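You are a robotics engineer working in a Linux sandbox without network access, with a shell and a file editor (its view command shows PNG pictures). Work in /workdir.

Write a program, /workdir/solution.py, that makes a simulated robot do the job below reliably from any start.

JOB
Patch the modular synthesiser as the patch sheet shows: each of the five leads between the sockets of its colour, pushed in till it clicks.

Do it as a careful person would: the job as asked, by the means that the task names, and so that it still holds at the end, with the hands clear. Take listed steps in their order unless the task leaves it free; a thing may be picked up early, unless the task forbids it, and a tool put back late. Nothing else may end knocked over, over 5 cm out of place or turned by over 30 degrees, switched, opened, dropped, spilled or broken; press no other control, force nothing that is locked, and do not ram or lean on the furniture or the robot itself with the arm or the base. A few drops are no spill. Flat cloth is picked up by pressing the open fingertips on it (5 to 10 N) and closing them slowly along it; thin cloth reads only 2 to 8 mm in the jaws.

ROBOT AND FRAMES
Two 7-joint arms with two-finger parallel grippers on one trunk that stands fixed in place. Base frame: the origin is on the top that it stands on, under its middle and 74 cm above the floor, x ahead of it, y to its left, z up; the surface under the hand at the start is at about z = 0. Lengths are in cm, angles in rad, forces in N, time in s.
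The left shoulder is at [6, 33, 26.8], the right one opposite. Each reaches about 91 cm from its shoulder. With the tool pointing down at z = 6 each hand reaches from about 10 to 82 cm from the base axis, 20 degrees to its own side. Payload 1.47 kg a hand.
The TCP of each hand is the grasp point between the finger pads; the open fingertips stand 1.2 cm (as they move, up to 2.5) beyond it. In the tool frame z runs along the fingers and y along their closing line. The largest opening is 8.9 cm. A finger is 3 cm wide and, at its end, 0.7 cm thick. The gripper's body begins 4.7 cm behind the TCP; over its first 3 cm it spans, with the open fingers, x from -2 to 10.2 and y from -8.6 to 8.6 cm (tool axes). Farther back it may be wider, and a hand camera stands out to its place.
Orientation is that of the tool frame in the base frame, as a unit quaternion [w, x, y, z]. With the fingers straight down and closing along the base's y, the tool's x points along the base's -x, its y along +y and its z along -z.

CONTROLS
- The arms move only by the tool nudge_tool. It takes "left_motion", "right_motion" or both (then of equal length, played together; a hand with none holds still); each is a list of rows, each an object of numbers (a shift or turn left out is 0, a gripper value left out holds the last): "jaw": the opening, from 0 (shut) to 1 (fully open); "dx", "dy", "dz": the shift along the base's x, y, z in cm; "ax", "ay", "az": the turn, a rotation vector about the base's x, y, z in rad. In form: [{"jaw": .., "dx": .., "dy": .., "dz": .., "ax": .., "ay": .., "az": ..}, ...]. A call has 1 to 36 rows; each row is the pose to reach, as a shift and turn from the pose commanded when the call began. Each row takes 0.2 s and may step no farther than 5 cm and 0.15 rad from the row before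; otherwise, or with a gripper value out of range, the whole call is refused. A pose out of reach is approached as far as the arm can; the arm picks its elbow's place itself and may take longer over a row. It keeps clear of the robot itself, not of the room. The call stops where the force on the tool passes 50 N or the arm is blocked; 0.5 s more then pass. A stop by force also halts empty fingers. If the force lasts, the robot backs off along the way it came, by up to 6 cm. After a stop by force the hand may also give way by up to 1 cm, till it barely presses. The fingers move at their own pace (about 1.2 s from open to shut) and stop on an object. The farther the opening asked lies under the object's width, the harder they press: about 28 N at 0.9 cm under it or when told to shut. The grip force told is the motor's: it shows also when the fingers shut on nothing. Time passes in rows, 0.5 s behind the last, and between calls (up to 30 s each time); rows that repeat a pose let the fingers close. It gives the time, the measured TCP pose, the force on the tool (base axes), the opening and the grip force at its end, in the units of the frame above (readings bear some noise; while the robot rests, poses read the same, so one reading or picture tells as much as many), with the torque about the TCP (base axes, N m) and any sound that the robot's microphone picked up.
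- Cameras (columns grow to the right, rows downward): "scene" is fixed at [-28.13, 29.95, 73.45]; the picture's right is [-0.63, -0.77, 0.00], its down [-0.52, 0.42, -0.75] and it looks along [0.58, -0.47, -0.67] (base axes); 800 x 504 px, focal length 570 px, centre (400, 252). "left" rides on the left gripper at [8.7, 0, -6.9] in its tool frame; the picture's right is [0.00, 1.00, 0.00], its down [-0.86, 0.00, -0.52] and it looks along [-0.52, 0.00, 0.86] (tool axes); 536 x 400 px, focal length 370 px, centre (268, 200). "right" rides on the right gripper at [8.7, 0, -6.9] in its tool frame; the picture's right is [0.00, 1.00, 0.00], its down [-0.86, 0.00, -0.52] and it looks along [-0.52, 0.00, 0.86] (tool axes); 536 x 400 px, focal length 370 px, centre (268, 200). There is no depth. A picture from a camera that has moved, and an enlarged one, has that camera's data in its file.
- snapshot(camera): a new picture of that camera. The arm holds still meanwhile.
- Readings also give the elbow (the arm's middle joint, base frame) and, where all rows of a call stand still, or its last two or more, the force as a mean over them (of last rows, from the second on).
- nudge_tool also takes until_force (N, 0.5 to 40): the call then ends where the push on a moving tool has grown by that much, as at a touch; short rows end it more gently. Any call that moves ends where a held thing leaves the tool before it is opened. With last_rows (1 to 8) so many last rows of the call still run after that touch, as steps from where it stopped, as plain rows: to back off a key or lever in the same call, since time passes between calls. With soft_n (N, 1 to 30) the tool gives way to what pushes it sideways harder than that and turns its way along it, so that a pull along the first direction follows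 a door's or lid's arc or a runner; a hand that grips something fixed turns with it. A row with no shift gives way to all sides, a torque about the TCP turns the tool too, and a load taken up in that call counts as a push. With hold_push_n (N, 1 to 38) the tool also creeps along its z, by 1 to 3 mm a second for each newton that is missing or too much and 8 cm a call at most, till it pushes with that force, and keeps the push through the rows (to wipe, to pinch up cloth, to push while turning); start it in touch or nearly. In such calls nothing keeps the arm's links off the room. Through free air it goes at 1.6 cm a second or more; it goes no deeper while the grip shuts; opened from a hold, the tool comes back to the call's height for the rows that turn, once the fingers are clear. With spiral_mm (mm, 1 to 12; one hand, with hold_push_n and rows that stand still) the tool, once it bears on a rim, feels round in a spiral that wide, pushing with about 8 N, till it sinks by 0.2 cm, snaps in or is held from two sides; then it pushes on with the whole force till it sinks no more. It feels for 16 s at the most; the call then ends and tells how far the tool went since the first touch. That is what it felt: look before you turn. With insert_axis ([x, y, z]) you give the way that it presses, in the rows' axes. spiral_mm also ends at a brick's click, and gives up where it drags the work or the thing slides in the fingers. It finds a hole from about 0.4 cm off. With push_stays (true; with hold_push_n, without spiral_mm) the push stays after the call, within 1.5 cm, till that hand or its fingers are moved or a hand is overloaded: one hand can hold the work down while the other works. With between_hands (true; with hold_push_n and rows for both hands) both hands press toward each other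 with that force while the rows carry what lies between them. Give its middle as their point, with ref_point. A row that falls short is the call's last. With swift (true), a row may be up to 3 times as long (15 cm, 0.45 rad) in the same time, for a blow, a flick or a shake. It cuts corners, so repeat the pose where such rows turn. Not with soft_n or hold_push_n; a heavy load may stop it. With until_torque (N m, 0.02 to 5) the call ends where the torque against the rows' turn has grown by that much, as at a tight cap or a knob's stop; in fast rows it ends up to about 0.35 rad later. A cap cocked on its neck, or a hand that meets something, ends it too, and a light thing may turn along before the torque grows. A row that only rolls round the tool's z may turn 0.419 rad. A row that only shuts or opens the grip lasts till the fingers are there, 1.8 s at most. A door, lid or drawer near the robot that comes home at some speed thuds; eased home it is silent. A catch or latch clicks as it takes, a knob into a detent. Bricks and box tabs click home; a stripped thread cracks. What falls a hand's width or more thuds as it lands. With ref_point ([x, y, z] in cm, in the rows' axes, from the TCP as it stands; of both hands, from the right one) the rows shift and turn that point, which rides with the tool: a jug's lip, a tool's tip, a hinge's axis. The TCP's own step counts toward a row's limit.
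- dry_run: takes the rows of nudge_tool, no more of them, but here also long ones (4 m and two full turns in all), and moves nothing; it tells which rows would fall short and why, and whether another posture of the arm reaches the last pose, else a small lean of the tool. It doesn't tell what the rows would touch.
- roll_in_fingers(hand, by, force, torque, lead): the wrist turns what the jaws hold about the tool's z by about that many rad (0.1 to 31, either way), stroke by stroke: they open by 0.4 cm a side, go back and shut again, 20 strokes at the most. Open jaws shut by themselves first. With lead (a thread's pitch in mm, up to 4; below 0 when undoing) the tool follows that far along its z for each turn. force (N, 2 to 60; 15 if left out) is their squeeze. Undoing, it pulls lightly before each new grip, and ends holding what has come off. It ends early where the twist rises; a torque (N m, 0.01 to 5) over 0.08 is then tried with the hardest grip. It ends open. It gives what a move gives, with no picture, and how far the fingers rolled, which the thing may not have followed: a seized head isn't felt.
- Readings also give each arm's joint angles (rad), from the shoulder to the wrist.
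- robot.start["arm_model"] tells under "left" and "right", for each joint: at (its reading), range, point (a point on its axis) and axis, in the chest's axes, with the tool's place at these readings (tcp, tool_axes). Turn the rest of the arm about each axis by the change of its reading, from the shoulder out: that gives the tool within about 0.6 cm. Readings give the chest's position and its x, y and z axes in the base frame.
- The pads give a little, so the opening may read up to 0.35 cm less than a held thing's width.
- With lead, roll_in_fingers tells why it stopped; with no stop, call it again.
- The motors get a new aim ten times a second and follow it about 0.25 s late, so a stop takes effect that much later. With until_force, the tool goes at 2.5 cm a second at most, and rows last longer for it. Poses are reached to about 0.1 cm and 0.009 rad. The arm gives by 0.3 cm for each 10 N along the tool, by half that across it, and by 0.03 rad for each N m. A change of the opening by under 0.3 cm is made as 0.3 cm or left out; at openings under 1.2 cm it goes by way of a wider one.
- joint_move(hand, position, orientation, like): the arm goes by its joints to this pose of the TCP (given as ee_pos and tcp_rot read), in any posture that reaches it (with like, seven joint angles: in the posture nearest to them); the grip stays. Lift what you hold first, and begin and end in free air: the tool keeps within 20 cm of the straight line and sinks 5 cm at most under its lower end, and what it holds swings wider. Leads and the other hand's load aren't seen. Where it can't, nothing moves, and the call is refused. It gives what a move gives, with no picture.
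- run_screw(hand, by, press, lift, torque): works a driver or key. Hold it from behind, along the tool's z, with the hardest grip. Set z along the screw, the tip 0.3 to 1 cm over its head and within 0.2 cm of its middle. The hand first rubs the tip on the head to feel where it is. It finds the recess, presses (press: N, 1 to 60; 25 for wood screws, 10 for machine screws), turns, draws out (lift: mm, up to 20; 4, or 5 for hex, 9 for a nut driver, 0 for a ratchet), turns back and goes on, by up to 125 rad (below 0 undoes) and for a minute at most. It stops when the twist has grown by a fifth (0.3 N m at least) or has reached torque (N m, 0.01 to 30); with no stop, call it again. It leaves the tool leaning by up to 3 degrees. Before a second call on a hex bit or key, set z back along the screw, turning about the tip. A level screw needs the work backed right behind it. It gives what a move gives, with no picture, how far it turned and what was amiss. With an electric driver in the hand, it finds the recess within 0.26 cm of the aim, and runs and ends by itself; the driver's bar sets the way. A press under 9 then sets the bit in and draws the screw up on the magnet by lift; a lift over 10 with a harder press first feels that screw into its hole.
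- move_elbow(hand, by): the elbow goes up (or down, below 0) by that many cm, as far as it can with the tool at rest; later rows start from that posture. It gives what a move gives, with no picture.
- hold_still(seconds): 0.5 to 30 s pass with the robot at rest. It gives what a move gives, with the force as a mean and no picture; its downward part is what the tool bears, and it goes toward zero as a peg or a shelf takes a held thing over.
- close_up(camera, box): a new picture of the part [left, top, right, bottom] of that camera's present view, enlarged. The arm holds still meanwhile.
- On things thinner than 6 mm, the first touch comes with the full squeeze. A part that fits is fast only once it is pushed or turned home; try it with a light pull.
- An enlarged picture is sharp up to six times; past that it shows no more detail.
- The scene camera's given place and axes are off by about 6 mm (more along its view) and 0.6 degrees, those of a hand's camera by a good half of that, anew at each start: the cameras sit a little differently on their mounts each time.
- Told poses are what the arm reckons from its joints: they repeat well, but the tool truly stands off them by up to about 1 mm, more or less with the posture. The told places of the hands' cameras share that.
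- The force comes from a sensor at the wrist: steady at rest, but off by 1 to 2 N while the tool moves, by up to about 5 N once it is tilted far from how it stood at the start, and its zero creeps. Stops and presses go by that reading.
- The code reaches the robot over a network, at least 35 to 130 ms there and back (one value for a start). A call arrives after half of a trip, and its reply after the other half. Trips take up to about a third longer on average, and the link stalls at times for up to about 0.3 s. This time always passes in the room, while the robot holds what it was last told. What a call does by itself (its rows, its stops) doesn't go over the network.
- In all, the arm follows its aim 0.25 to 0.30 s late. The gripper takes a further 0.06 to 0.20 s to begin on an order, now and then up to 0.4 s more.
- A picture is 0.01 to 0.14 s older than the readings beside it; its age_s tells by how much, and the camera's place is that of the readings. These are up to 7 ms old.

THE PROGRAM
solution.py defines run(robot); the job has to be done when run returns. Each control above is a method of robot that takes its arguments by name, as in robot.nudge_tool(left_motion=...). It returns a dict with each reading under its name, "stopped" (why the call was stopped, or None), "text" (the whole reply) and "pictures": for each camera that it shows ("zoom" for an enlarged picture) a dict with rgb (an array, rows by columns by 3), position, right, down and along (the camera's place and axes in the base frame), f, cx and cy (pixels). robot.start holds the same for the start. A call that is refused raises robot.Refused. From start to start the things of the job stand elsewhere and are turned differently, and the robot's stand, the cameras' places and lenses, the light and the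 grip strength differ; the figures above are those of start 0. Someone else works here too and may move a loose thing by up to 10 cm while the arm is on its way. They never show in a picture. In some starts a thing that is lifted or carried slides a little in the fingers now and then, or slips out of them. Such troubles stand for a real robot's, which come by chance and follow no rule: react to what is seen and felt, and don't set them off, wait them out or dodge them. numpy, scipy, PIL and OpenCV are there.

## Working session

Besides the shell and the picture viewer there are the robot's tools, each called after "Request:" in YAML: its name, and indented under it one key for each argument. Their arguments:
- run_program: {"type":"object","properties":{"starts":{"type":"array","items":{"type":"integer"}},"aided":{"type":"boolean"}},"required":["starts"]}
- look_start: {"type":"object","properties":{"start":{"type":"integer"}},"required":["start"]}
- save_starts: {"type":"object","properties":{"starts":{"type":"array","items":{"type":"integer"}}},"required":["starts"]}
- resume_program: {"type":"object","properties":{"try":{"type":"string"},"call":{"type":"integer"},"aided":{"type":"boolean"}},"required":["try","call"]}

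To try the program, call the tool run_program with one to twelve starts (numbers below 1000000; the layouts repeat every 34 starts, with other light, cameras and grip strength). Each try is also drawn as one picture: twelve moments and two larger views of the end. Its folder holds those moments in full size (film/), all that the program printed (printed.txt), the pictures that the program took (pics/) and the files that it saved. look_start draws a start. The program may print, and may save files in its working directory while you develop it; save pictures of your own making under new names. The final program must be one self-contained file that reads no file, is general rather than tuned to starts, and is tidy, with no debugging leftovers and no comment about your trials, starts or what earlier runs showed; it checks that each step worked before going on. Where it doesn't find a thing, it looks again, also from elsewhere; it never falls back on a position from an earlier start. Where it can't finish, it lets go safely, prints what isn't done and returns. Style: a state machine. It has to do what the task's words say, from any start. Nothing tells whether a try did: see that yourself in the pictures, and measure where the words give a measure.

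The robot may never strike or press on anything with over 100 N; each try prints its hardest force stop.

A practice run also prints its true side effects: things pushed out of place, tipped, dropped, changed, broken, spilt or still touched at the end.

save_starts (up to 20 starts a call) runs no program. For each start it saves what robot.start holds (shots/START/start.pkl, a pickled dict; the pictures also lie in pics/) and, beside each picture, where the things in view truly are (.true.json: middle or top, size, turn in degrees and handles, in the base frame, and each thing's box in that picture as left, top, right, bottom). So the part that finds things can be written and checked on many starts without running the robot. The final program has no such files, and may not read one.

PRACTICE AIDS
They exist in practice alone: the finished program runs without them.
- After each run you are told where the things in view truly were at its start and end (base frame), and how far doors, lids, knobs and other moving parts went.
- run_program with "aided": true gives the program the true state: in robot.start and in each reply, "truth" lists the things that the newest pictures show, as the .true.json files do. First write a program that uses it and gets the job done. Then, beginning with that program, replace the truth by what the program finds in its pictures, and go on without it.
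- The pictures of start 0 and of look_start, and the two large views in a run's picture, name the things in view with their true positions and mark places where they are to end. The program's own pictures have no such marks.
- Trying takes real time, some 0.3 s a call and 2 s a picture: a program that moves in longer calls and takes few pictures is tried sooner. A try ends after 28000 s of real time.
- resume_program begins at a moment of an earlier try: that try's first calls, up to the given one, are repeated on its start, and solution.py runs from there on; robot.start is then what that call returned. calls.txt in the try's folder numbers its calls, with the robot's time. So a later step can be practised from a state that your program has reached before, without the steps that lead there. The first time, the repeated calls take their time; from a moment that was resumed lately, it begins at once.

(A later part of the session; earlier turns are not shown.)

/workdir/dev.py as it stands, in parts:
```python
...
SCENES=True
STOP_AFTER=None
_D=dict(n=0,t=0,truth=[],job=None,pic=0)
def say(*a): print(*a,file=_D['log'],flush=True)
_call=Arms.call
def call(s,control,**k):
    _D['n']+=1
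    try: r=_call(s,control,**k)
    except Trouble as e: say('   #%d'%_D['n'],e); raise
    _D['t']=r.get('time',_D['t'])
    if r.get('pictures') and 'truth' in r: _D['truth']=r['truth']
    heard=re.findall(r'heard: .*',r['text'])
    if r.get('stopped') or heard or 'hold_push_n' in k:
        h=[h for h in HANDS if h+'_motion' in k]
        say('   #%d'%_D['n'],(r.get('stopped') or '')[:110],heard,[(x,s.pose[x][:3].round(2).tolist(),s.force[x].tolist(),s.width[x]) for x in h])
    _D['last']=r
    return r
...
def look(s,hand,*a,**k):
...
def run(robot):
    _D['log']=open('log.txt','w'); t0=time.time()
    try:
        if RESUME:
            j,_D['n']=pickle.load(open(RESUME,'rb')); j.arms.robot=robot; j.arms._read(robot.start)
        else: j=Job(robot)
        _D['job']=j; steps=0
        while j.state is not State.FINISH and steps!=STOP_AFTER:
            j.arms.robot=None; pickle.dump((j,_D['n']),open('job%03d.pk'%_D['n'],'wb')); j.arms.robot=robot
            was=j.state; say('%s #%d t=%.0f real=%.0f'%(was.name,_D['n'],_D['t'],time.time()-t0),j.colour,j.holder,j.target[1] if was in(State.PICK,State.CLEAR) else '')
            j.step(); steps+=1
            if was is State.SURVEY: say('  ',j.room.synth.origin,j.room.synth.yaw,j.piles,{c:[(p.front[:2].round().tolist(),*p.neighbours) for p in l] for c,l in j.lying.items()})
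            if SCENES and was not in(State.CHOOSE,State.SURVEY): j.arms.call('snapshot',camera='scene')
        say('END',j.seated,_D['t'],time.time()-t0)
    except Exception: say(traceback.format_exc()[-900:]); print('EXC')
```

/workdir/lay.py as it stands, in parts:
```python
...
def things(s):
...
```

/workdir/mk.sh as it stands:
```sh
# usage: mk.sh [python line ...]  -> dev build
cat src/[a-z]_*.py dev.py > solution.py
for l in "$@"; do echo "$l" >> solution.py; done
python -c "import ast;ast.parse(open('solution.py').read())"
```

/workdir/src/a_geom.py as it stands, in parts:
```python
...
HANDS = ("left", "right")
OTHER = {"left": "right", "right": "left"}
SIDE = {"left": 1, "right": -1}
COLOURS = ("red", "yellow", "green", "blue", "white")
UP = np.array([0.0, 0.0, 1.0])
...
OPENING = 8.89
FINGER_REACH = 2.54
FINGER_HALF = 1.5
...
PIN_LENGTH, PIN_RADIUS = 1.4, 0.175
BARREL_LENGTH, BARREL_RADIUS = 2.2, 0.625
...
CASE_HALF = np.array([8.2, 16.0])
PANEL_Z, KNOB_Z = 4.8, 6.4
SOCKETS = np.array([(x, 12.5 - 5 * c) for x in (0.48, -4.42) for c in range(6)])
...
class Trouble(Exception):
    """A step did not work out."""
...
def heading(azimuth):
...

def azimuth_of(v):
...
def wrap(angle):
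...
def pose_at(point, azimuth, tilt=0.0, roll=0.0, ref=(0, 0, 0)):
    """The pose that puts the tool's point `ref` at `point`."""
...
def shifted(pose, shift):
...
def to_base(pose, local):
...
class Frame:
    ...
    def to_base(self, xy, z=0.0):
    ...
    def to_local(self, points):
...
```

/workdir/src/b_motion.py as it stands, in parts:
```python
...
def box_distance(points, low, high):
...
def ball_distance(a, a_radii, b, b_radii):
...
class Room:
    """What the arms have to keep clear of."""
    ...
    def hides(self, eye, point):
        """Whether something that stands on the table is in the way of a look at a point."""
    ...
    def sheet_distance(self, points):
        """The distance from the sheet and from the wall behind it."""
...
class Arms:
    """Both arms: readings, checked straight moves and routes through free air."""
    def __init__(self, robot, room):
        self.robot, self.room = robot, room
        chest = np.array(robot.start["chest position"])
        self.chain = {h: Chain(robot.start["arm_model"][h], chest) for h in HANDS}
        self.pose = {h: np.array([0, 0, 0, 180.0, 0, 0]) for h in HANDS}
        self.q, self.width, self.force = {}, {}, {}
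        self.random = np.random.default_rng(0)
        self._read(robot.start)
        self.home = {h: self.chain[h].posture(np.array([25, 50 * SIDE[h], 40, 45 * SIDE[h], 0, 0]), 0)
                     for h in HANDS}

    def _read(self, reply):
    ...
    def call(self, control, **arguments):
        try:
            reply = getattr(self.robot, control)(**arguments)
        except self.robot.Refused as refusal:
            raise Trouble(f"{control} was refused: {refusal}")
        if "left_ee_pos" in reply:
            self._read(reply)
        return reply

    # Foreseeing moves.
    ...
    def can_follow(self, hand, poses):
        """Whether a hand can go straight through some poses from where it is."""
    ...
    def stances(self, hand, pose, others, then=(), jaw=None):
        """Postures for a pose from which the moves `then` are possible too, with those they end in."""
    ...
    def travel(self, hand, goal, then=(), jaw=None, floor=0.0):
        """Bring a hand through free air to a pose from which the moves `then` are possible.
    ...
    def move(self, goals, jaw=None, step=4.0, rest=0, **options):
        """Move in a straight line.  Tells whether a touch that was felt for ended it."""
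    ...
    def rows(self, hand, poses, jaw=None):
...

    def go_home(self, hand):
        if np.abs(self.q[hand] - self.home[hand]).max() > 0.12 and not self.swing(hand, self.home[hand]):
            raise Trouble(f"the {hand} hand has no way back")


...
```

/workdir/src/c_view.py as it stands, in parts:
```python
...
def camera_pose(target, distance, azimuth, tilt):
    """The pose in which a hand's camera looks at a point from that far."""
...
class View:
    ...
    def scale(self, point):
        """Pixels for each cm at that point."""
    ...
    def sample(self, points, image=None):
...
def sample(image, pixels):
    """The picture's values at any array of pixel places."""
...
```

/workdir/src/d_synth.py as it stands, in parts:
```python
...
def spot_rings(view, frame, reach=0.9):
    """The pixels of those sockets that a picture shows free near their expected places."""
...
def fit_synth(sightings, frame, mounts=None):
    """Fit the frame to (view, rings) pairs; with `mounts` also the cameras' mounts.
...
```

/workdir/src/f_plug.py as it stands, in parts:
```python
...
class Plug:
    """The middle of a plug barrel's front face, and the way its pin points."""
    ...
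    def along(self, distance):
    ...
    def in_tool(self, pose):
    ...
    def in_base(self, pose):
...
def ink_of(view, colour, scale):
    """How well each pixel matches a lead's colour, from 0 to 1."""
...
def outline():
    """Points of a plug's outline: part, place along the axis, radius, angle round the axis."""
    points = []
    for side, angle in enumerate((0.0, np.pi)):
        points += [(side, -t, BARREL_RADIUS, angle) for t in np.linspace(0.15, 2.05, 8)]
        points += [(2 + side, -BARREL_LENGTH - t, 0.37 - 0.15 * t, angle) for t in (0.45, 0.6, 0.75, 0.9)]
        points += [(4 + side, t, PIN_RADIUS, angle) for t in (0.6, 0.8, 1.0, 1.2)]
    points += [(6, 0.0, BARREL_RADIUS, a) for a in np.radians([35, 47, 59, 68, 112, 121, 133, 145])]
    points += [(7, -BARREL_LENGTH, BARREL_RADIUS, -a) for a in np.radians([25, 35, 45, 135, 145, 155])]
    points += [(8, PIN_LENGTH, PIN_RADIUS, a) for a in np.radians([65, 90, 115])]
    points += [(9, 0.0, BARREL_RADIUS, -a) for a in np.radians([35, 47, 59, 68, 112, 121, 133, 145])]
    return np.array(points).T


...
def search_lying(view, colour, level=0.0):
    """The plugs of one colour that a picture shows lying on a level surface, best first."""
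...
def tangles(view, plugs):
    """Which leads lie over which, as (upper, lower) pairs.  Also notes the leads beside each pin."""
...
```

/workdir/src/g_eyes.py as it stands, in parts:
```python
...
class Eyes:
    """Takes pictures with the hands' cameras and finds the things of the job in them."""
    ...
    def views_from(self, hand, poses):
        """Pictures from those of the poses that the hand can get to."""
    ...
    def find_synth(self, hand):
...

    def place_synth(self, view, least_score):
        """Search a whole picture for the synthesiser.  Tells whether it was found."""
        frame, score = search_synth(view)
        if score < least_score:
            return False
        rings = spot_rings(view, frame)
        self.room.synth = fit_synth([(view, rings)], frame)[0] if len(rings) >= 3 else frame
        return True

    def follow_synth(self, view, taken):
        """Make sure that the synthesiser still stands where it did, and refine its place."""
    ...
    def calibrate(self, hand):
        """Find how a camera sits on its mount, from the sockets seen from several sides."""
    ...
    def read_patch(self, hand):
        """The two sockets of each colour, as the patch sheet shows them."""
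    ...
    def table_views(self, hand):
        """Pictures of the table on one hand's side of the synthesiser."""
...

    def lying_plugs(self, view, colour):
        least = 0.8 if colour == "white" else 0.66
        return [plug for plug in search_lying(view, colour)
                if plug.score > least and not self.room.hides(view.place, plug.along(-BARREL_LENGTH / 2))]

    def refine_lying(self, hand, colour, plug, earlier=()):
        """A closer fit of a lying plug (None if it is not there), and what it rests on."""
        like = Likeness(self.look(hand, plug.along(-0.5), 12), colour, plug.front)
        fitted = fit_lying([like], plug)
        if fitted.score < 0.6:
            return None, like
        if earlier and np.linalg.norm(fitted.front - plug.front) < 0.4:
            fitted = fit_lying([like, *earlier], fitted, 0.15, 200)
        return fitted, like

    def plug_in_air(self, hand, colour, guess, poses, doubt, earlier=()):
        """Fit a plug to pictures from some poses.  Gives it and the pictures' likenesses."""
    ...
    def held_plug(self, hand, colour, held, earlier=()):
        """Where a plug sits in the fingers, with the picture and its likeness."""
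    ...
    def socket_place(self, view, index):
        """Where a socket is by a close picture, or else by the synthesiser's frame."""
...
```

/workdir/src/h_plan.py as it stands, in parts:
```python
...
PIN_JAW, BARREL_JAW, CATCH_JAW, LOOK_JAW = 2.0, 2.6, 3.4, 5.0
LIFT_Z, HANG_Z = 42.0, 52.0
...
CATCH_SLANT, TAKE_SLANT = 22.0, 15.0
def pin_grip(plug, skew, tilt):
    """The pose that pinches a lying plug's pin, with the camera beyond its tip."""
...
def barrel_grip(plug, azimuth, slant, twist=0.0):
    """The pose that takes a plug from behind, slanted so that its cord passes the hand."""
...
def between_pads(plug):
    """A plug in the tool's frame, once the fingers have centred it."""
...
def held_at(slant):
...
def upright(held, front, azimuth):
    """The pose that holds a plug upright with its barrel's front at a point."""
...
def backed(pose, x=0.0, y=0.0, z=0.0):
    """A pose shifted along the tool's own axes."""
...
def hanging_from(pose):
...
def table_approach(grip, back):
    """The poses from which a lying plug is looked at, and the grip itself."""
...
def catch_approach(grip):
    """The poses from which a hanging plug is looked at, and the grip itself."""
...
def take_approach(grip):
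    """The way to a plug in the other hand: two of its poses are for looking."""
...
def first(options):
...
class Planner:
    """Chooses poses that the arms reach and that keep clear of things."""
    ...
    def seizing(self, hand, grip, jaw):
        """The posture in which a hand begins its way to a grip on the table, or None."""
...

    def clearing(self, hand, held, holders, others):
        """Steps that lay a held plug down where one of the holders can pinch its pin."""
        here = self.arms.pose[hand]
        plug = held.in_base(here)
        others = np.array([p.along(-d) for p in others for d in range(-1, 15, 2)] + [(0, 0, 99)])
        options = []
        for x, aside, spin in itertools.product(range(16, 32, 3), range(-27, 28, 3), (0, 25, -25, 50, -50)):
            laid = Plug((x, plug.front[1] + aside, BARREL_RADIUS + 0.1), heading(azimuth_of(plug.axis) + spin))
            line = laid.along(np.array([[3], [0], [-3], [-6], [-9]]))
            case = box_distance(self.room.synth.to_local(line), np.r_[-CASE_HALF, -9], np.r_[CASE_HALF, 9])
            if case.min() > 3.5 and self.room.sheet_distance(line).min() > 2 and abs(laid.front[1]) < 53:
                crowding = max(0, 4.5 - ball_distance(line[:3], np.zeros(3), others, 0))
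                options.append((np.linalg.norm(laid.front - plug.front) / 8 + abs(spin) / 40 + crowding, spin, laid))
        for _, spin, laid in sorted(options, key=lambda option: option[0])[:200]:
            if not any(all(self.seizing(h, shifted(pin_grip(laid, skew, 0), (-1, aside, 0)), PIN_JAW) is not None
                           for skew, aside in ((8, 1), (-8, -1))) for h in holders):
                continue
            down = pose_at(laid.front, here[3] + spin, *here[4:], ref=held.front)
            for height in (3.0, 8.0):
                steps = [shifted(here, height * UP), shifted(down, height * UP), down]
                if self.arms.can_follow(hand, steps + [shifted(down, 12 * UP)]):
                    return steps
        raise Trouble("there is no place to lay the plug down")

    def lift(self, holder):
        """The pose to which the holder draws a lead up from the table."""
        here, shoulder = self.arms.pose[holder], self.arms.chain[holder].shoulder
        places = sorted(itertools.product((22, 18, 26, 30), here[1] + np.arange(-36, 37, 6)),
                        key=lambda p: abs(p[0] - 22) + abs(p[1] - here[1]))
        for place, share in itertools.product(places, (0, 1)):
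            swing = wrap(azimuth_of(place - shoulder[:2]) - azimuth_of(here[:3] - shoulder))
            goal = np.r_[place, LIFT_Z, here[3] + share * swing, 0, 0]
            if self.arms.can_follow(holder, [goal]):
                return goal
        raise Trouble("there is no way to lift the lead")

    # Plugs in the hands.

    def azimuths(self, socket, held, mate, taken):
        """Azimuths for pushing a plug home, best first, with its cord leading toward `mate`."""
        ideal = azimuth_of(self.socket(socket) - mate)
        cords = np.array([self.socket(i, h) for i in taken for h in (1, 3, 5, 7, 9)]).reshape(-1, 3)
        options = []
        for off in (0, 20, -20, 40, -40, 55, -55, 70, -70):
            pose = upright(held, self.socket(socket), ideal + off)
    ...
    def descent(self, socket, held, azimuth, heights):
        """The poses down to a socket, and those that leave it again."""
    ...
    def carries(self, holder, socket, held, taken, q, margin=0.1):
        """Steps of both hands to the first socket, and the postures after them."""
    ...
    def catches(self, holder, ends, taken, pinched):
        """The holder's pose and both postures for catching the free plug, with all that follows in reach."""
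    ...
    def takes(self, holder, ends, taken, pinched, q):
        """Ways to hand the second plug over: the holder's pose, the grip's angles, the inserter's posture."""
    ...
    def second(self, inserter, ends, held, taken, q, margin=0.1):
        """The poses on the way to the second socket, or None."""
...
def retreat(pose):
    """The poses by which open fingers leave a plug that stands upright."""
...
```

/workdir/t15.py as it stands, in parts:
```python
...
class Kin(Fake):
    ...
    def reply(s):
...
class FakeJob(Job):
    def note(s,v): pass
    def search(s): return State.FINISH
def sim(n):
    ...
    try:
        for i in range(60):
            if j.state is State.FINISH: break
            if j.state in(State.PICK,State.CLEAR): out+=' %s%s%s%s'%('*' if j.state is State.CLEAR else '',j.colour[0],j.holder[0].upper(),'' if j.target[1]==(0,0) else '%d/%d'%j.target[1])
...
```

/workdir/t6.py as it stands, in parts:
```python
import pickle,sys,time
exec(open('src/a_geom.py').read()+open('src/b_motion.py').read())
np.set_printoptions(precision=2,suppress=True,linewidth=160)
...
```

View /workdir/tmp/a.png

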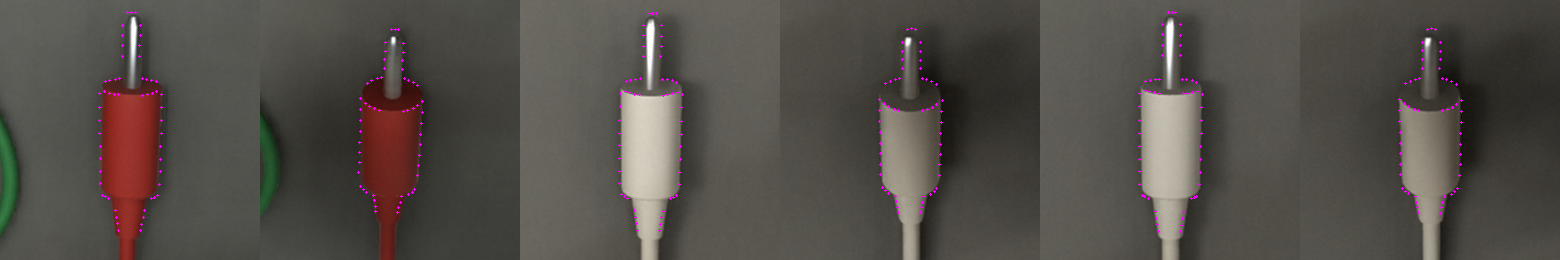

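```bash
cd /workdir && python - <<'E'
p='src/f_plug.py'; s=open(p).read()
s=s.replace("points += [(8, PIN_LENGTH, PIN_RADIUS, a) for a in np.radians([65, 90, 115])]","points += [(8, PIN_LENGTH - 0.04, 0.08, a) for a in np.radians([65, 90, 115])]")
open(p,'w').write(s)

p='src/h_plan.py'; s=open(p).read()
a=s.index('    def clearing(self'); b=s.index('    def lift(self')
s=s[:a]+'''    def places(self, near, holders, others):
        """Places near a plug, best first, where it could lie so that a holder can pinch its pin."""
        others = np.array([p.along(-d) for p in others for d in range(-1, 15, 2)] + [(0, 0, 99)])
        options = []
        for x, aside, spin in itertools.product(range(16, 32, 3), range(-27, 28, 3), (0, 25, -25, 50, -50)):
            laid = Plug((x, near.front[1] + aside, BARREL_RADIUS + 0.1), heading(azimuth_of(near.axis) + spin))
            line = laid.along(np.array([[3], [0], [-3], [-6], [-9]]))
            case = box_distance(self.room.synth.to_local(line), np.r_[-CASE_HALF, -9], np.r_[CASE_HALF, 9])
            if case.min() > 3.5 and self.room.sheet_distance(line).min() > 2 and abs(laid.front[1]) < 53:
                crowding = max(0, 4.5 - ball_distance(line[:3], np.zeros(3), others, 0))
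                options.append((np.linalg.norm(laid.front - near.front) / 8 + abs(spin) / 40 + crowding, spin, laid))
        for _, spin, laid in sorted(options, key=lambda option: option[0])[:200]:
            if any(all(self.seizing(h, shifted(pin_grip(laid, skew, 0), (-1, aside, 0)), PIN_JAW) is not None
                       for skew, aside in ((8, 1), (-8, -1))) for h in holders):
                yield spin, laid

    def clearing(self, hand, held, holders, others):
        """Steps that move a plug, just taken from the table, to such a place."""
        here = self.arms.pose[hand]
        for spin, laid in self.places(held.in_base(here), holders, others):
            down = pose_at(laid.front, here[3] + spin, *here[4:], ref=held.front)
            for height in (3.0, 8.0):
                steps = [shifted(here, height * UP), shifted(down, height * UP), down]
                if self.arms.can_follow(hand, steps + [shifted(down, 12 * UP)]):
                    return steps
        raise Trouble("there is no place to lay the plug down")

    def laying(self, hand, held, others):
        """The posture from which a lead that hangs from a hand is laid out on the table, and the steps."""
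        side = SIDE[hand]
        near = Plug((22, self.room.synth.origin[1] + 26 * side, 0), (0, -side, 0))
        for _, laid in self.places(near, HANDS, others):
            down = pose_at(laid.front + 0.5 * UP, azimuth_of(laid.axis), -45, ref=held.front)
            steps = [shifted(down, 22 * UP - 13 * laid.axis), shifted(down, 3 * UP), down]
            above = np.r_[steps[0][:2], LIFT_Z, down[3], 0, 0]
            for start, _ in self.arms.stances(hand, above, self.arms.q, steps + [shifted(down, 12 * UP)]):
                return start, steps
        raise Trouble("there is no place to lay the lead down")

'''+s[b:]
open(p,'w').write(s)

p='src/b_motion.py'; s=open(p).read()
s=s.replace('''        self.random = np.random.default_rng(0)
        self._read(robot.start)''','''        self.random = np.random.default_rng(0)
        self.heard_pop = False
        self._read(robot.start)''')
s=s.replace('''        if "left_ee_pos" in reply:
            self._read(reply)
''','''        if "left_ee_pos" in reply:
            self._read(reply)
        self.heard_pop |= heard(reply, "pop")
''')
s=s.replace('''    def go_home(self, hand):
        if np.abs(self.q[hand] - self.home[hand]).max() > 0.12 and not self.swing(hand, self.home[hand]):
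            raise Trouble(f"the {hand} hand has no way back")
''','''    def at_home(self, hand):
        return np.abs(self.q[hand] - self.home[hand]).max() < 0.12

    def go_home(self, hand):
        if not self.at_home(hand) and not self.swing(hand, self.home[hand]):
            raise Trouble(f"the {hand} hand has no way back")

    def leave(self, hand, poses):
        """Go through poses that lead away from the work, as far as the arm gets."""
        for pose in poses:
            here = self.pose[hand]
            reachable = (here + (pose - here) * share for share in (1, 0.7, 0.4, 0.2))
            goal = next((p for p in reachable if self.can_follow(hand, [p])), None)
            if goal is not None:
                self.move({hand: goal}, step=1.5)


def heard(reply, sound):
    return any(sound in line for line in reply["text"].splitlines() if "heard:" in line)
''')
open(p,'w').write(s)

p='src/g_eyes.py'; s=open(p).read()
s=s.replace('''    def lying_plugs(self, view, colour):
        least = 0.8 if colour == "white" else 0.66
        return [plug for plug in search_lying(view, colour)
                if plug.score > least and not self.room.hides(view.place, plug.along(-BARREL_LENGTH / 2))]
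''','''    def panel_views(self, hand):
        """Pictures of the whole panel from above."""
        middle = self.room.synth.to_base((-1, 0), PANEL_Z)
        return self.views_from(hand, [camera_pose(middle, 42, azimuth * SIDE[hand], tilt)
                                      for azimuth, tilt in ((0, -22), (-60, -10), (60, -10))])

    def free_sockets(self, view, seated):
        """Those of the sockets that should hold a plug which a picture shows empty."""
        rings = spot_rings(view, self.room.synth, 0.4)
        empty = set()
        for index in set(rings) & set(seated):
            barrel = self.room.synth.to_base(SOCKETS[index], PANEL_Z) + np.linspace(0.5, 2, 6)[:, None] * UP
            if view.sample(barrel, ink_of(view, seated[index], view.scale(barrel[0]))).mean() < 0.3:
                empty.add(index)
        return empty

    def lying_plugs(self, view, colour):
        least = 0.8 if colour == "white" else 0.66
        return [plug for plug in search_lying(view, colour)
                if plug.score > least and not self.room.hides(view.place, plug.along(-BARREL_LENGTH / 2))]
''')
s=s.replace("if fitted.score < 0.6:","if fitted.score < 0.5:")
open(p,'w').write(s)
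E
cat > src/j_job.py <<'E'


# ------------------------------------------------------------------ the job

MOST_STEPS, MOST_TROUBLES, MOST_TRIES = 140, 25, 9


class State(enum.Enum):
    SURVEY = enum.auto()
    SEARCH = enum.auto()
    CHOOSE = enum.auto()
    CLEAR = enum.auto()
    PICK = enum.auto()
    CATCH = enum.auto()
    INSERT_FIRST = enum.auto()
    TAKE = enum.auto()
    INSERT_SECOND = enum.auto()
    VERIFY = enum.auto()
    RECOVER = enum.auto()
    UNPLUG = enum.auto()
    PUT_BACK = enum.auto()
    FINISH = enum.auto()
    DONE = enum.auto()


class Job:
    """The state machine.  Each state is the method of its name, and gives the next state."""

    def __init__(self, robot):
        self.room = Room()
        self.arms = Arms(robot, self.room)
        self.eyes = Eyes(self.arms, self.room)
        self.plan = Planner(self.arms, self.room)
        self.state = State.SURVEY
        self.steps = self.troubles = 0
        self.tries = dict.fromkeys(COLOURS, 0)
        self.patch, self.surveyed = None, set()
        self.seated = {}
        self.lying = {colour: [] for colour in COLOURS}
        self.piles = set()
        # The lead in work: who holds and who inserts, and where its plugs sit in their hands.
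        self.colour = self.ends = self.target = self.pinched = self.held = None
        self.holder, self.inserter = self.holders = HANDS
        self.setbacks = 0

    def run(self):
        while self.state is not State.DONE:
            self.step()

    def step(self):
        self.steps += 1
        if self.steps > MOST_STEPS or self.troubles > MOST_TROUBLES:
            self.state = State.FINISH
        try:
            self.state = getattr(self, self.state.name.lower())()
        except Trouble as trouble:
            print(f"{self.state.name}: {trouble}")
            self.troubles += 1
            self.setbacks += 1
            self.state = State.RECOVER

    def missing(self):
        """The leads that are not in yet, those with the shortest span first."""
        spans = {c: np.linalg.norm(np.subtract(*SOCKETS[ends])) for c, ends in self.patch.items()}
        return sorted((c for c, ends in self.patch.items() if any(i not in self.seated for i in ends)),
                      key=spans.get)

    def ends_for(self, holder, colour):
        """A lead's sockets in the order in which they are filled."""
        return sorted(self.patch[colour], key=lambda i: (i not in self.seated, SIDE[holder] * SOCKETS[i][1]))

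    # Finding things.

    def survey(self):
        """Find the synthesiser, read the sheet and note where the plugs lie."""
        arms = self.arms
        if self.steps == 1:
            arms.move({h: shifted(arms.pose[h], (-8 * (arms.pose[h][0] > 25), 0, 7)) for h in HANDS})
        for hand in HANDS:
            arms.go_home(hand)
        hand = HANDS[self.troubles % 2 - 1]
        self.eyes.find_synth(hand)
        self.patch = self.patch or self.eyes.read_patch(hand)
        for hand in (hand, OTHER[hand]):
            if hand not in self.surveyed:
                self.eyes.calibrate(hand)
                self.scan(hand)
                self.surveyed.add(hand)
            arms.go_home(hand)
        return State.CHOOSE

    def search(self):
        """Look over the table again for leads that are not where they were."""
        self.relocate(self.holder)
        for hand in (self.holder, self.inserter):
            if not all(self.lying[colour] for colour in self.missing()):
                self.scan(hand, thorough=True)
            self.arms.go_home(hand)
        for colour in self.missing():
            self.tries[colour] += 3 * (not self.lying[colour])
        return State.CHOOSE

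    def relocate(self, hand):
        """Find the synthesiser anew from above.  Gives the picture."""
        self.arms.go_home(OTHER[hand])
        for view in self.eyes.panel_views(hand):
            if self.eyes.place_synth(view, 0.3, self.seated):
                return view
        return self.eyes.find_synth(hand)

    def scan(self, hand, thorough=False):
        """Note the plugs that lie on one hand's side."""
        for count, view in enumerate(self.eyes.table_views(hand), 1):
            self.note(view)
            counts = [len(self.lying[colour]) for colour in self.missing()]
            if count >= 2 and 1 not in counts and not (thorough and 0 in counts):
                break

    def note(self, view):
        found = {colour: self.eyes.lying_plugs(view, colour)[:2] for colour in self.missing()}
        self.piles |= tangles(view, found)
        for colour, plugs in found.items():
            for plug in self.lying[colour]:
                if all(np.linalg.norm(plug.front - new.front) > 2.5 for new in plugs):
                    plugs.append(plug)
            self.lying[colour] = plugs[:2]

    def choose(self):
        """Decide on the next lead, the plug to take and the hand that takes it."""
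        todo = [colour for colour in self.missing() if self.tries[colour] < MOST_TRIES]
        if not todo or self.arms.heard_pop:
            return State.VERIFY
        seen = [colour for colour in todo if self.lying[colour]]
        if not seen:
            return State.SEARCH
        self.colour = min(seen, key=lambda c: sum((upper, c) in self.piles for upper in seen) + self.tries[c] // 3)
        self.tries[self.colour] += 1
        self.setbacks = 0
        plugs = self.lying[self.colour]
        pinched = Plug((-FINGER_HALF - 0.15, 0, FINGER_REACH - 0.5), (1, 0, 0))
        self.holders = [h for h in HANDS
                        if first(self.plan.catches(h, self.ends_for(h, self.colour), self.seated, pinched))]
        for state, hands, grip in ((State.PICK, self.holders, self.plan.pinch), (State.CLEAR, HANDS, self.plan.clamp)):
            options = []
            for hand, plug in itertools.product(hands, plugs):
                option = None if state is State.PICK and plug.neighbours & set(todo) else grip(hand, plug)
                if option:
                    options.append((option[0] + abs(plug.front[1] - 33 * SIDE[hand]) / 40, hand, plug, *option[1:]))
            if options:
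                _, self.holder, *self.target = min(options, key=lambda option: option[0])
                self.inserter, self.ends = OTHER[self.holder], self.ends_for(self.holder, self.colour)
                return state
        self.lying[self.colour] = []
        raise Trouble(f"the {self.colour} lead is out of reach")

    # Taking a lead from the table.

    def seize(self, grip_of, jaw, width):
        """Close the holder's fingers on the chosen plug.  Gives the plug in its frame, or None."""
        arms, hand, (plug, angles, posture) = self.arms, self.holder, self.target
        arms.go_home(self.inserter)
        arms.grip(hand, LOOK_JAW)
        self.swing(hand, posture)
        above = arms.pose[hand]
        self.lying[self.colour].remove(plug)
        seen, like = self.eyes.refine_lying(hand, self.colour, plug)
        if seen is not None:
            arms.move({hand: table_approach(grip_of(seen, *angles), 0)[1]}, rest=1)
            seen, like = self.eyes.refine_lying(hand, self.colour, seen, [like])
        if seen is None:
            arms.move({hand: above}, OPENING, rest=3)
            self.note(self.eyes.look(hand))
            return None
        self.lying[self.colour] = []
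        grip = grip_of(seen, *angles)
        arms.grip(hand, jaw)
        if arms.move({hand: shifted(grip, 1.2 * UP)}, step=1.0, until_force=4):
            raise Trouble("something is in the way of the plug")
        if arms.move({hand: grip}, step=0.15, until_force=3):
            arms.move({hand: shifted(arms.pose[hand], 0.1 * UP)})
        arms.grip(hand, 0)
        self.expect_width(hand, width)
        return between_pads(seen.in_tool(arms.pose[hand]))

    def swing(self, hand, posture, floor=0.0):
        if not self.arms.swing(hand, posture, floor):
            raise Trouble(f"the {hand} hand has no clear way")

    def holds(self, hand, radius):
        return -0.2 < self.arms.width[hand] - 2 * radius < 0.15

    def expect_width(self, hand, radius):
        if not self.holds(hand, radius):
            raise Trouble(f"the {hand} hand does not hold the {self.colour} plug")

    def draw(self, hand, poses):
        """Move a hand that holds a lead, but do not pull hard on it."""
        for pose in poses:
            if self.arms.move({hand: pose}, step=1.5, until_force=4.5):
                raise Trouble(f"the {self.colour} lead is caught")

    def others(self):
        return [plug for colour in self.missing() for plug in self.lying[colour]]

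    def set_down(self, hand, held, steps):
        """Lay a held plug on the table and leave it there."""
        arms = self.arms
        self.draw(hand, steps[:-1])
        arms.move({hand: steps[-1]}, step=0.3, until_force=3)
        self.expect_width(hand, BARREL_RADIUS)
        laid = held.in_base(arms.pose[hand])
        self.lying[self.colour] = [Plug(np.r_[laid.front[:2], BARREL_RADIUS], heading(azimuth_of(laid.axis)))]
        arms.grip(hand, BARREL_JAW)
        arms.leave(hand, [shifted(arms.pose[hand], 12 * UP)])

    def clear(self):
        """Move a plug to where its pin can be pinched."""
        held = self.seize(side_grip, BARREL_JAW, BARREL_RADIUS)
        if held is not None:
            self.set_down(self.holder, held, self.plan.clearing(self.holder, held, self.holders, self.others()))
        return State.CHOOSE

    def pick(self):
        """The holder pinches a plug's pin and lifts the lead off the table."""
        arms, hand = self.arms, self.holder
        pinched = self.seize(pin_grip, PIN_JAW, PIN_RADIUS)
        if pinched is None:
            return State.CHOOSE
        self.draw(hand, [shifted(arms.pose[hand], 5.5 * UP)])
        self.draw(hand, [self.plan.lift(hand)])
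        self.pinched = pinched
        return State.CATCH

    # Plugging a lead in.

    def catch(self):
        """The inserter takes the plug that hangs free."""
        arms, hand = self.arms, self.inserter
        plan = first(self.plan.catches(self.holder, self.ends, self.seated, self.pinched))
        if plan is None:
            raise Trouble("there is no place to catch the plug")
        hang, azimuth, postures = plan
        self.swing(self.holder, postures[self.holder], min(LIFT_Z, arms.pose[self.holder][2]) - 3)
        arms.grip(hand, LOOK_JAW)
        self.swing(hand, postures[hand])
        arms.call("hold_still", seconds=1)
        self.expect_width(self.holder, PIN_RADIUS)
        plug = hanging_from(hang)
        for looks, doubt in ((slice(0, 2), (2.2, 2.2, 0.8)), (slice(2, 3), (0.2, 0.2, 0.2))):
            poses = catch_approach(barrel_grip(plug, azimuth, CATCH_SLANT))[looks]
            plug, seen = self.eyes.plug_in_air(hand, self.colour, plug, poses, doubt, seen if looks.start else ())
        self.grasp(plug, barrel_grip(plug, azimuth, CATCH_SLANT))
        return State.INSERT_FIRST

    def grasp(self, plug, grip):
        arms, hand = self.arms, self.inserter
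        arms.grip(hand, CATCH_JAW)
        if arms.move({hand: grip}, step=1.0, until_force=4):
            raise Trouble("something is in the way of the plug")
        held = between_pads(plug.in_tool(arms.pose[hand]))
        arms.grip(hand, 0)
        self.expect_width(hand, BARREL_RADIUS)
        self.held = held

    def insert_first(self):
        arms, socket = self.arms, self.ends[0]
        for steps, postures in self.plan.carries(self.holder, socket, self.held, self.seated, arms.q):
            if first(self.plan.takes(self.holder, self.ends, self.seated, self.pinched, postures)):
                break
        else:
            raise Trouble("there is no way to the socket")
        for step in steps[:2]:
            arms.move(step, step=2.5)
            self.expect_width(self.holder, PIN_RADIUS)
        return State.TAKE if self.insert(socket, {self.holder: steps[2][self.holder]}) else State.INSERT_FIRST

    def take(self):
        """The inserter takes the second plug over from the holder."""
        arms, holder, hand = self.arms, self.holder, self.inserter
        plan = first(self.plan.takes(holder, self.ends, self.seated, self.pinched, arms.q))
        if plan is None:
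            raise Trouble("there is no place to hand the plug over")
        offer, angles, posture = plan
        arms.move({holder: offer}, step=2.5)
        plug = self.pinched.in_base(arms.pose[holder])
        self.room.cord = np.array([self.plan.socket(self.ends[0], z) for z in range(4, 20, 2)]
                                  + [plug.along(-d) for d in (0, 2, 4)])
        self.swing(hand, posture)
        self.room.cord = np.zeros((0, 3))
        arms.grip(hand, LOOK_JAW)
        self.expect_width(holder, PIN_RADIUS)
        plug, _ = self.eyes.plug_in_air(hand, self.colour, plug, take_approach(barrel_grip(plug, *angles))[1:3],
                                        (0.35, 0.35, 0.35))
        *_, near, grip = take_approach(barrel_grip(plug, *angles))
        arms.move({hand: near})
        self.grasp(plug, grip)
        self.pinched = None
        arms.grip(holder, PIN_JAW)
        arms.move({holder: backed(arms.pose[holder], x=3, z=-3)}, step=1.5)
        arms.go_home(holder)
        return State.INSERT_SECOND

    def insert_second(self):
        arms, hand = self.arms, self.inserter
        poses = self.plan.second(hand, self.ends, self.held, self.seated, arms.q)
        if poses is None:
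            raise Trouble("there is no way to the socket")
        for pose in poses[:2]:
            arms.move({hand: pose}, step=2.0)
        return State.CHOOSE if self.insert(self.ends[1], {}) else State.INSERT_SECOND

    def insert(self, socket, escort):
        """Push the held plug home from above its socket.  False if the synthesiser had moved."""
        arms, hand = self.arms, self.inserter
        azimuth = arms.pose[hand][3]
        self.expect_width(hand, BARREL_RADIUS)
        view = self.eyes.look(hand)
        if not self.eyes.follow_synth(view, self.seated):
            if not self.eyes.place_synth(view, 0.3, self.seated):
                raise Trouble("the synthesiser has moved")
            return False
        self.held, _, like = self.eyes.held_plug(hand, self.colour, self.held)
        arms.move({hand: upright(self.held, self.plan.socket(socket, PIN_LENGTH + 1.3), azimuth), **escort},
                  step=1.5, rest=1)
        self.held, view, _ = self.eyes.held_plug(hand, self.colour, self.held, [like])
        mouth = self.eyes.socket_place(view, socket)
        arms.move({hand: upright(self.held, mouth + (PIN_LENGTH + 0.3) * UP, azimuth)}, step=0.3, until_force=3)
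        self.expect_width(hand, BARREL_RADIUS)
        if not self.push():
            raise Trouble(f"the {self.colour} plug does not click in")
        self.seated[socket], self.held, self.setbacks = self.colour, None, 0
        self.room.cord_height = 20.0
        arms.grip(hand, BARREL_JAW)
        arms.leave(hand, retreat(arms.pose[hand]))
        return True

    def push(self):
        """Feel for the socket and push till the plug clicks.  Tells whether it did."""
        arms, hand = self.arms, self.inserter
        press = {"hold_push_n": 20, "insert_axis": [0, 0, -1]}
        if heard(arms.call("nudge_tool", **{hand + "_motion": [{}] * 5}, spiral_mm=5, **press), "snap"):
            return True
        here = arms.pose[hand]
        front = to_base(here, self.held.front)
        if front[2] > PANEL_Z + PIN_LENGTH - 0.4:
            return False
        # The pin is in, but jams: rock it while pushing.
        for tilts in ((2, 4, 6, 6, 3, 0), (-2, -4, -6, -6, -3, 0)):
            here = arms.pose[hand]
            poses = [pose_at(to_base(here, self.held.front), here[3], here[4] + tilt, here[5], self.held.front)
                     for tilt in tilts]
            if heard(arms.call("nudge_tool", **{hand + "_motion": arms.rows(hand, poses)}, **press), "snap"):
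                return True
        return False

    # Checking and putting things right.

    def verify(self):
        """See from above that no plug has come out again."""
        self.arms.heard_pop = False
        empty = self.eyes.free_sockets(self.relocate(self.inserter), self.seated)
        for socket in empty:
            self.colour = self.seated.pop(socket)
        if empty:
            self.ends = self.ends_for(self.holder, self.colour)
            raise Trouble(f"the {self.colour} lead has come out")
        return State.CHOOSE if any(self.tries[c] < MOST_TRIES for c in self.missing()) else State.FINISH

    def withdraw(self, hand):
        """Open a hand and take it out of the way."""
        arms = self.arms
        if not arms.at_home(hand):
            arms.grip(hand, max(BARREL_JAW, arms.width[hand]))
            arms.leave(hand, retreat(arms.pose[hand]))
            arms.go_home(hand)

    def recover(self):
        """Take the empty hands out of the way, and go on from what the others still hold."""
        arms = self.arms
        self.room.cord = np.zeros((0, 3))
        arms.call("hold_still", seconds=1)
        started = self.ends is not None and [socket in self.seated for socket in self.ends] == [True, False]
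        if not self.holds(self.inserter, BARREL_RADIUS) or self.setbacks > 6:
            self.held = None
        if not self.holds(self.holder, PIN_RADIUS) or self.setbacks > 6:
            self.pinched = None
        if self.held and not started and self.pinched and self.setbacks % 3 == 0:
            self.held = None
        if self.held:
            arms.leave(self.inserter, [shifted(arms.pose[self.inserter], 4 * UP)])
        else:
            self.withdraw(self.inserter)
        if self.pinched:
            return State.TAKE if started else State.INSERT_FIRST if self.held else State.CATCH
        self.withdraw(self.holder)
        if self.held:
            return State.INSERT_SECOND if started else State.PUT_BACK
        if len(self.surveyed) < 2:
            return State.SURVEY
        return State.UNPLUG if started and self.setbacks < 10 else State.SEARCH

    def unplug(self):
        """Pull out the one seated plug of a lead whose other plug is loose."""
        arms, socket = self.arms, self.ends[0]
        self.relocate(self.inserter)
        held, taken = held_at(CATCH_SLANT), set(self.seated) - {socket}
        mate = self.plan.socket(socket) + (0, SIDE[self.holder], 0)
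        for hand, azimuth in itertools.product((self.inserter, self.holder),
                                               self.plan.azimuths(socket, held, mate, taken)):
            grip, near, above = self.plan.descent(socket, held, azimuth, (0,))
            if first(arms.stances(hand, above, arms.home, [near, grip, shifted(grip, 30 * UP)], BARREL_JAW)):
                break
        else:
            raise Trouble("there is no way to the plug")
        self.holder, self.inserter = OTHER[hand], hand
        arms.go_home(self.holder)
        arms.grip(hand, CATCH_JAW)
        if not arms.travel(hand, above, [near, grip, shifted(grip, 30 * UP)], BARREL_JAW):
            raise Trouble("there is no way to the plug")
        arms.move({hand: near}, step=1.5)
        self.grasp(Plug(self.plan.socket(socket), -UP), grip)
        arms.move({hand: shifted(grip, 2.5 * UP)}, step=0.5)
        arms.heard_pop = False
        del self.seated[socket]
        return State.PUT_BACK

    def put_back(self):
        """Lay the lead that hangs from the inserter on the table, to begin anew with it."""
        arms, hand = self.arms, self.inserter
        self.draw(hand, [self.plan.lift(hand, straight=True)])
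        posture, steps = self.plan.laying(hand, self.held, self.others())
        self.swing(hand, posture, LIFT_Z - 4)
        self.set_down(hand, self.held, steps)
        self.held = None
        self.lying[self.colour] = []
        self.holder, self.inserter = hand, OTHER[hand]
        return State.SEARCH

    def finish(self):
        """Take both hands clear and tell what is not done."""
        for hand in (self.inserter, self.holder):
            try:
                self.withdraw(hand)
            except Trouble as trouble:
                print(trouble)
        missing = self.missing() if self.patch else COLOURS
        print("Not patched: " + ", ".join(missing) if missing else "All five leads are patched.")
        return State.DONE


def run(robot):
    Job(robot).run()
E
python - <<'E'
p='/workdir/src/h_plan.py'; s=open(p).read()
a=s.index('    def lift(self'); b=s.index('    # Plugs in the hands')
s=s[:a]+'''    def lift(self, hand, straight=False):
        """The pose to which a hand draws a lead up."""
        here, shoulder = self.arms.pose[hand], self.arms.chain[hand].shoulder
        x = here[0] if straight else 22
        places = sorted(itertools.product((x, x - 4, x + 4, x + 8), here[1] + np.arange(-36, 37, 6)),
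                        key=lambda p: abs(p[0] - x) + abs(p[1] - here[1]))
        for place, share in itertools.product(places, (0, 1)):
            swing = wrap(azimuth_of(place - shoulder[:2]) - azimuth_of(here[:3] - shoulder))
            goal = np.r_[place, LIFT_Z, here[3] + share * swing, 0, 0]
            if self.arms.can_follow(hand, [goal]):
                return goal
        raise Trouble("there is no way to lift the lead")

'''+s[b:]
open(p,'w').write(s)
p='/workdir/src/g_eyes.py'; s=open(p).read()
s=s.replace("def place_synth(self, view, least_score):","def place_synth(self, view, least_score, taken=()):")
s=s.replace('''        rings = spot_rings(view, frame)
        self.room.synth = fit_synth([(view, rings)], frame)[0] if len(rings) >= 3 else frame
''','''        rings = {i: pixel for i, pixel in spot_rings(view, frame).items() if i not in taken}
        self.room.synth = fit_synth([(view, rings)], frame)[0] if len(rings) >= 3 else frame
''')
open(p,'w').write(s)
p='/workdir/dev.py'; s=open(p).read()
s=s.replace('''    _D['n']+=1
''','''    _D['n']+=1
    if time.time()-_D['t0']>LIMIT or _D['n']>900: raise SystemError('watchdog')
''').replace("STOP_AFTER=None","STOP_AFTER=None\nLIMIT=2700\nMAXTROUBLE=4")
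s=s.replace("t0=time.time()\n","t0=_D['t0']=time.time()\n")
s=s.replace("while j.state is not State.FINISH and steps!=STOP_AFTER:","while j.state is not State.DONE and steps!=STOP_AFTER and j.troubles-tr0<=MAXTROUBLE:").replace("steps=0","steps=0; tr0=j.troubles")
s=s.replace("def say(*a): print(*a,file=_D['log'],flush=True)","""_print=print
def say(*a): _print(*a,file=_D['log'],flush=True)
def print(*a): say('!!',*a)""").replace("print('EXC')","_print('EXC')")
s=s.replace("if was is State.SURVEY: say(","if was in(State.SURVEY,State.SEARCH) and j.room.synth: say(")
s=s.replace("say('END',j.seated,_D['t'],time.time()-t0)","say('END',len(j.seated),j.seated,_D['t'],time.time()-t0); _print('END',len(j.seated),'troubles',j.troubles)")
s=s.replace("if r.get('stopped') or heard or 'hold_push_n' in k:","if r.get('stopped') or heard or 'hold_push_n' in k:").replace("(r.get('stopped') or '')[:110]","(r.get('stopped') or '')[:75]")
open(p,'w').write(s)
p='/workdir/t15.py'; s=open(p).read()
s=s.replace("if j.state is State.FINISH: break","if j.state in(State.FINISH,State.VERIFY): break").replace("            j.step()\n","            j.steps+=1; j.state=getattr(j,j.state.name.lower())()\n")
s=s.replace("def note(s,v): pass","def note(s,v): pass\n    def scan(s,h): pass")
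open(p,'w').write(s)
E
bash mk.sh; timeout 200 python t15.py "[21,0,19]"; tail -22 dev.py
```

```text
21  rR wL yL gR *bL0/-38 bR | 491s 287c gap 0.2 cpu 4
 0  rR wL yR9/0 *gR0/-25 gR bL | 485s 283c gap 0.9 cpu 11
19  rR wL *yL0/-25 yL *gR0/-38 gL bL | 513s 300c gap 0.3 cpu 6
    say('   #%d %s %.2f'%(_D['n'],what,p.score),p.front,p.axis,txt)
def spy(name,tool=False):
    f=getattr(Eyes,name)
    def g(s,hand,colour,*a,**k):
        r=f(s,hand,colour,*a,**k); versus(name,colour,r[0],s.arms.pose[hand] if tool else None); return r
    setattr(Eyes,name,g)
spy('refine_lying'); spy('plug_in_air'); spy('held_plug',True)
def run(robot):
    _D['log']=open('log.txt','w'); t0=_D['t0']=time.time()
    try:
        if RESUME:
            j,_D['n']=pickle.load(open(RESUME,'rb')); j.arms.robot=robot; j.arms._read(robot.start)
        else: j=Job(robot)
        _D['job']=j; steps=0; tr0=j.troubles
        while j.state is not State.DONE and steps!=STOP_AFTER and j.troubles-tr0<=MAXTROUBLE:
            j.arms.robot=None; pickle.dump((j,_D['n']),open('job%03d.pk'%_D['n'],'wb')); j.arms.robot=robot
            was=j.state; say('%s #%d t=%.0f real=%.0f'%(was.name,_D['n'],_D['t'],time.time()-t0),j.colour,j.holder,j.target[1] if was in(State.PICK,State.CLEAR) else '')
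            j.step(); steps+=1
            if was in(State.SURVEY,State.SEARCH) and j.room.synth: say('  ',j.room.synth.origin,j.room.synth.yaw,j.piles,{c:[(p.front[:2].round().tolist(),*p.neighbours) for p in l] for c,l in j.lying.items()})
            if SCENES and was not in(State.CHOOSE,State.SURVEY): j.arms.call('snapshot',camera='scene')
        say('END',len(j.seated),j.seated,_D['t'],time.time()-t0); _print('END',len(j.seated),'troubles',j.troubles)
    except Exception: say(traceback.format_exc()[-900:]); _print('EXC')
```

```bash
cd /workdir && python - <<'E'
p='src/b_motion.py'; s=open(p).read()
s=s.replace('''any(sound in line for line in reply["text"].splitlines() if "heard:" in line)''','''any(sound in line.partition("heard:")[2] for line in reply["text"].splitlines())''')
open(p,'w').write(s)
E
bash mk.sh
```

```text
(no output)
```

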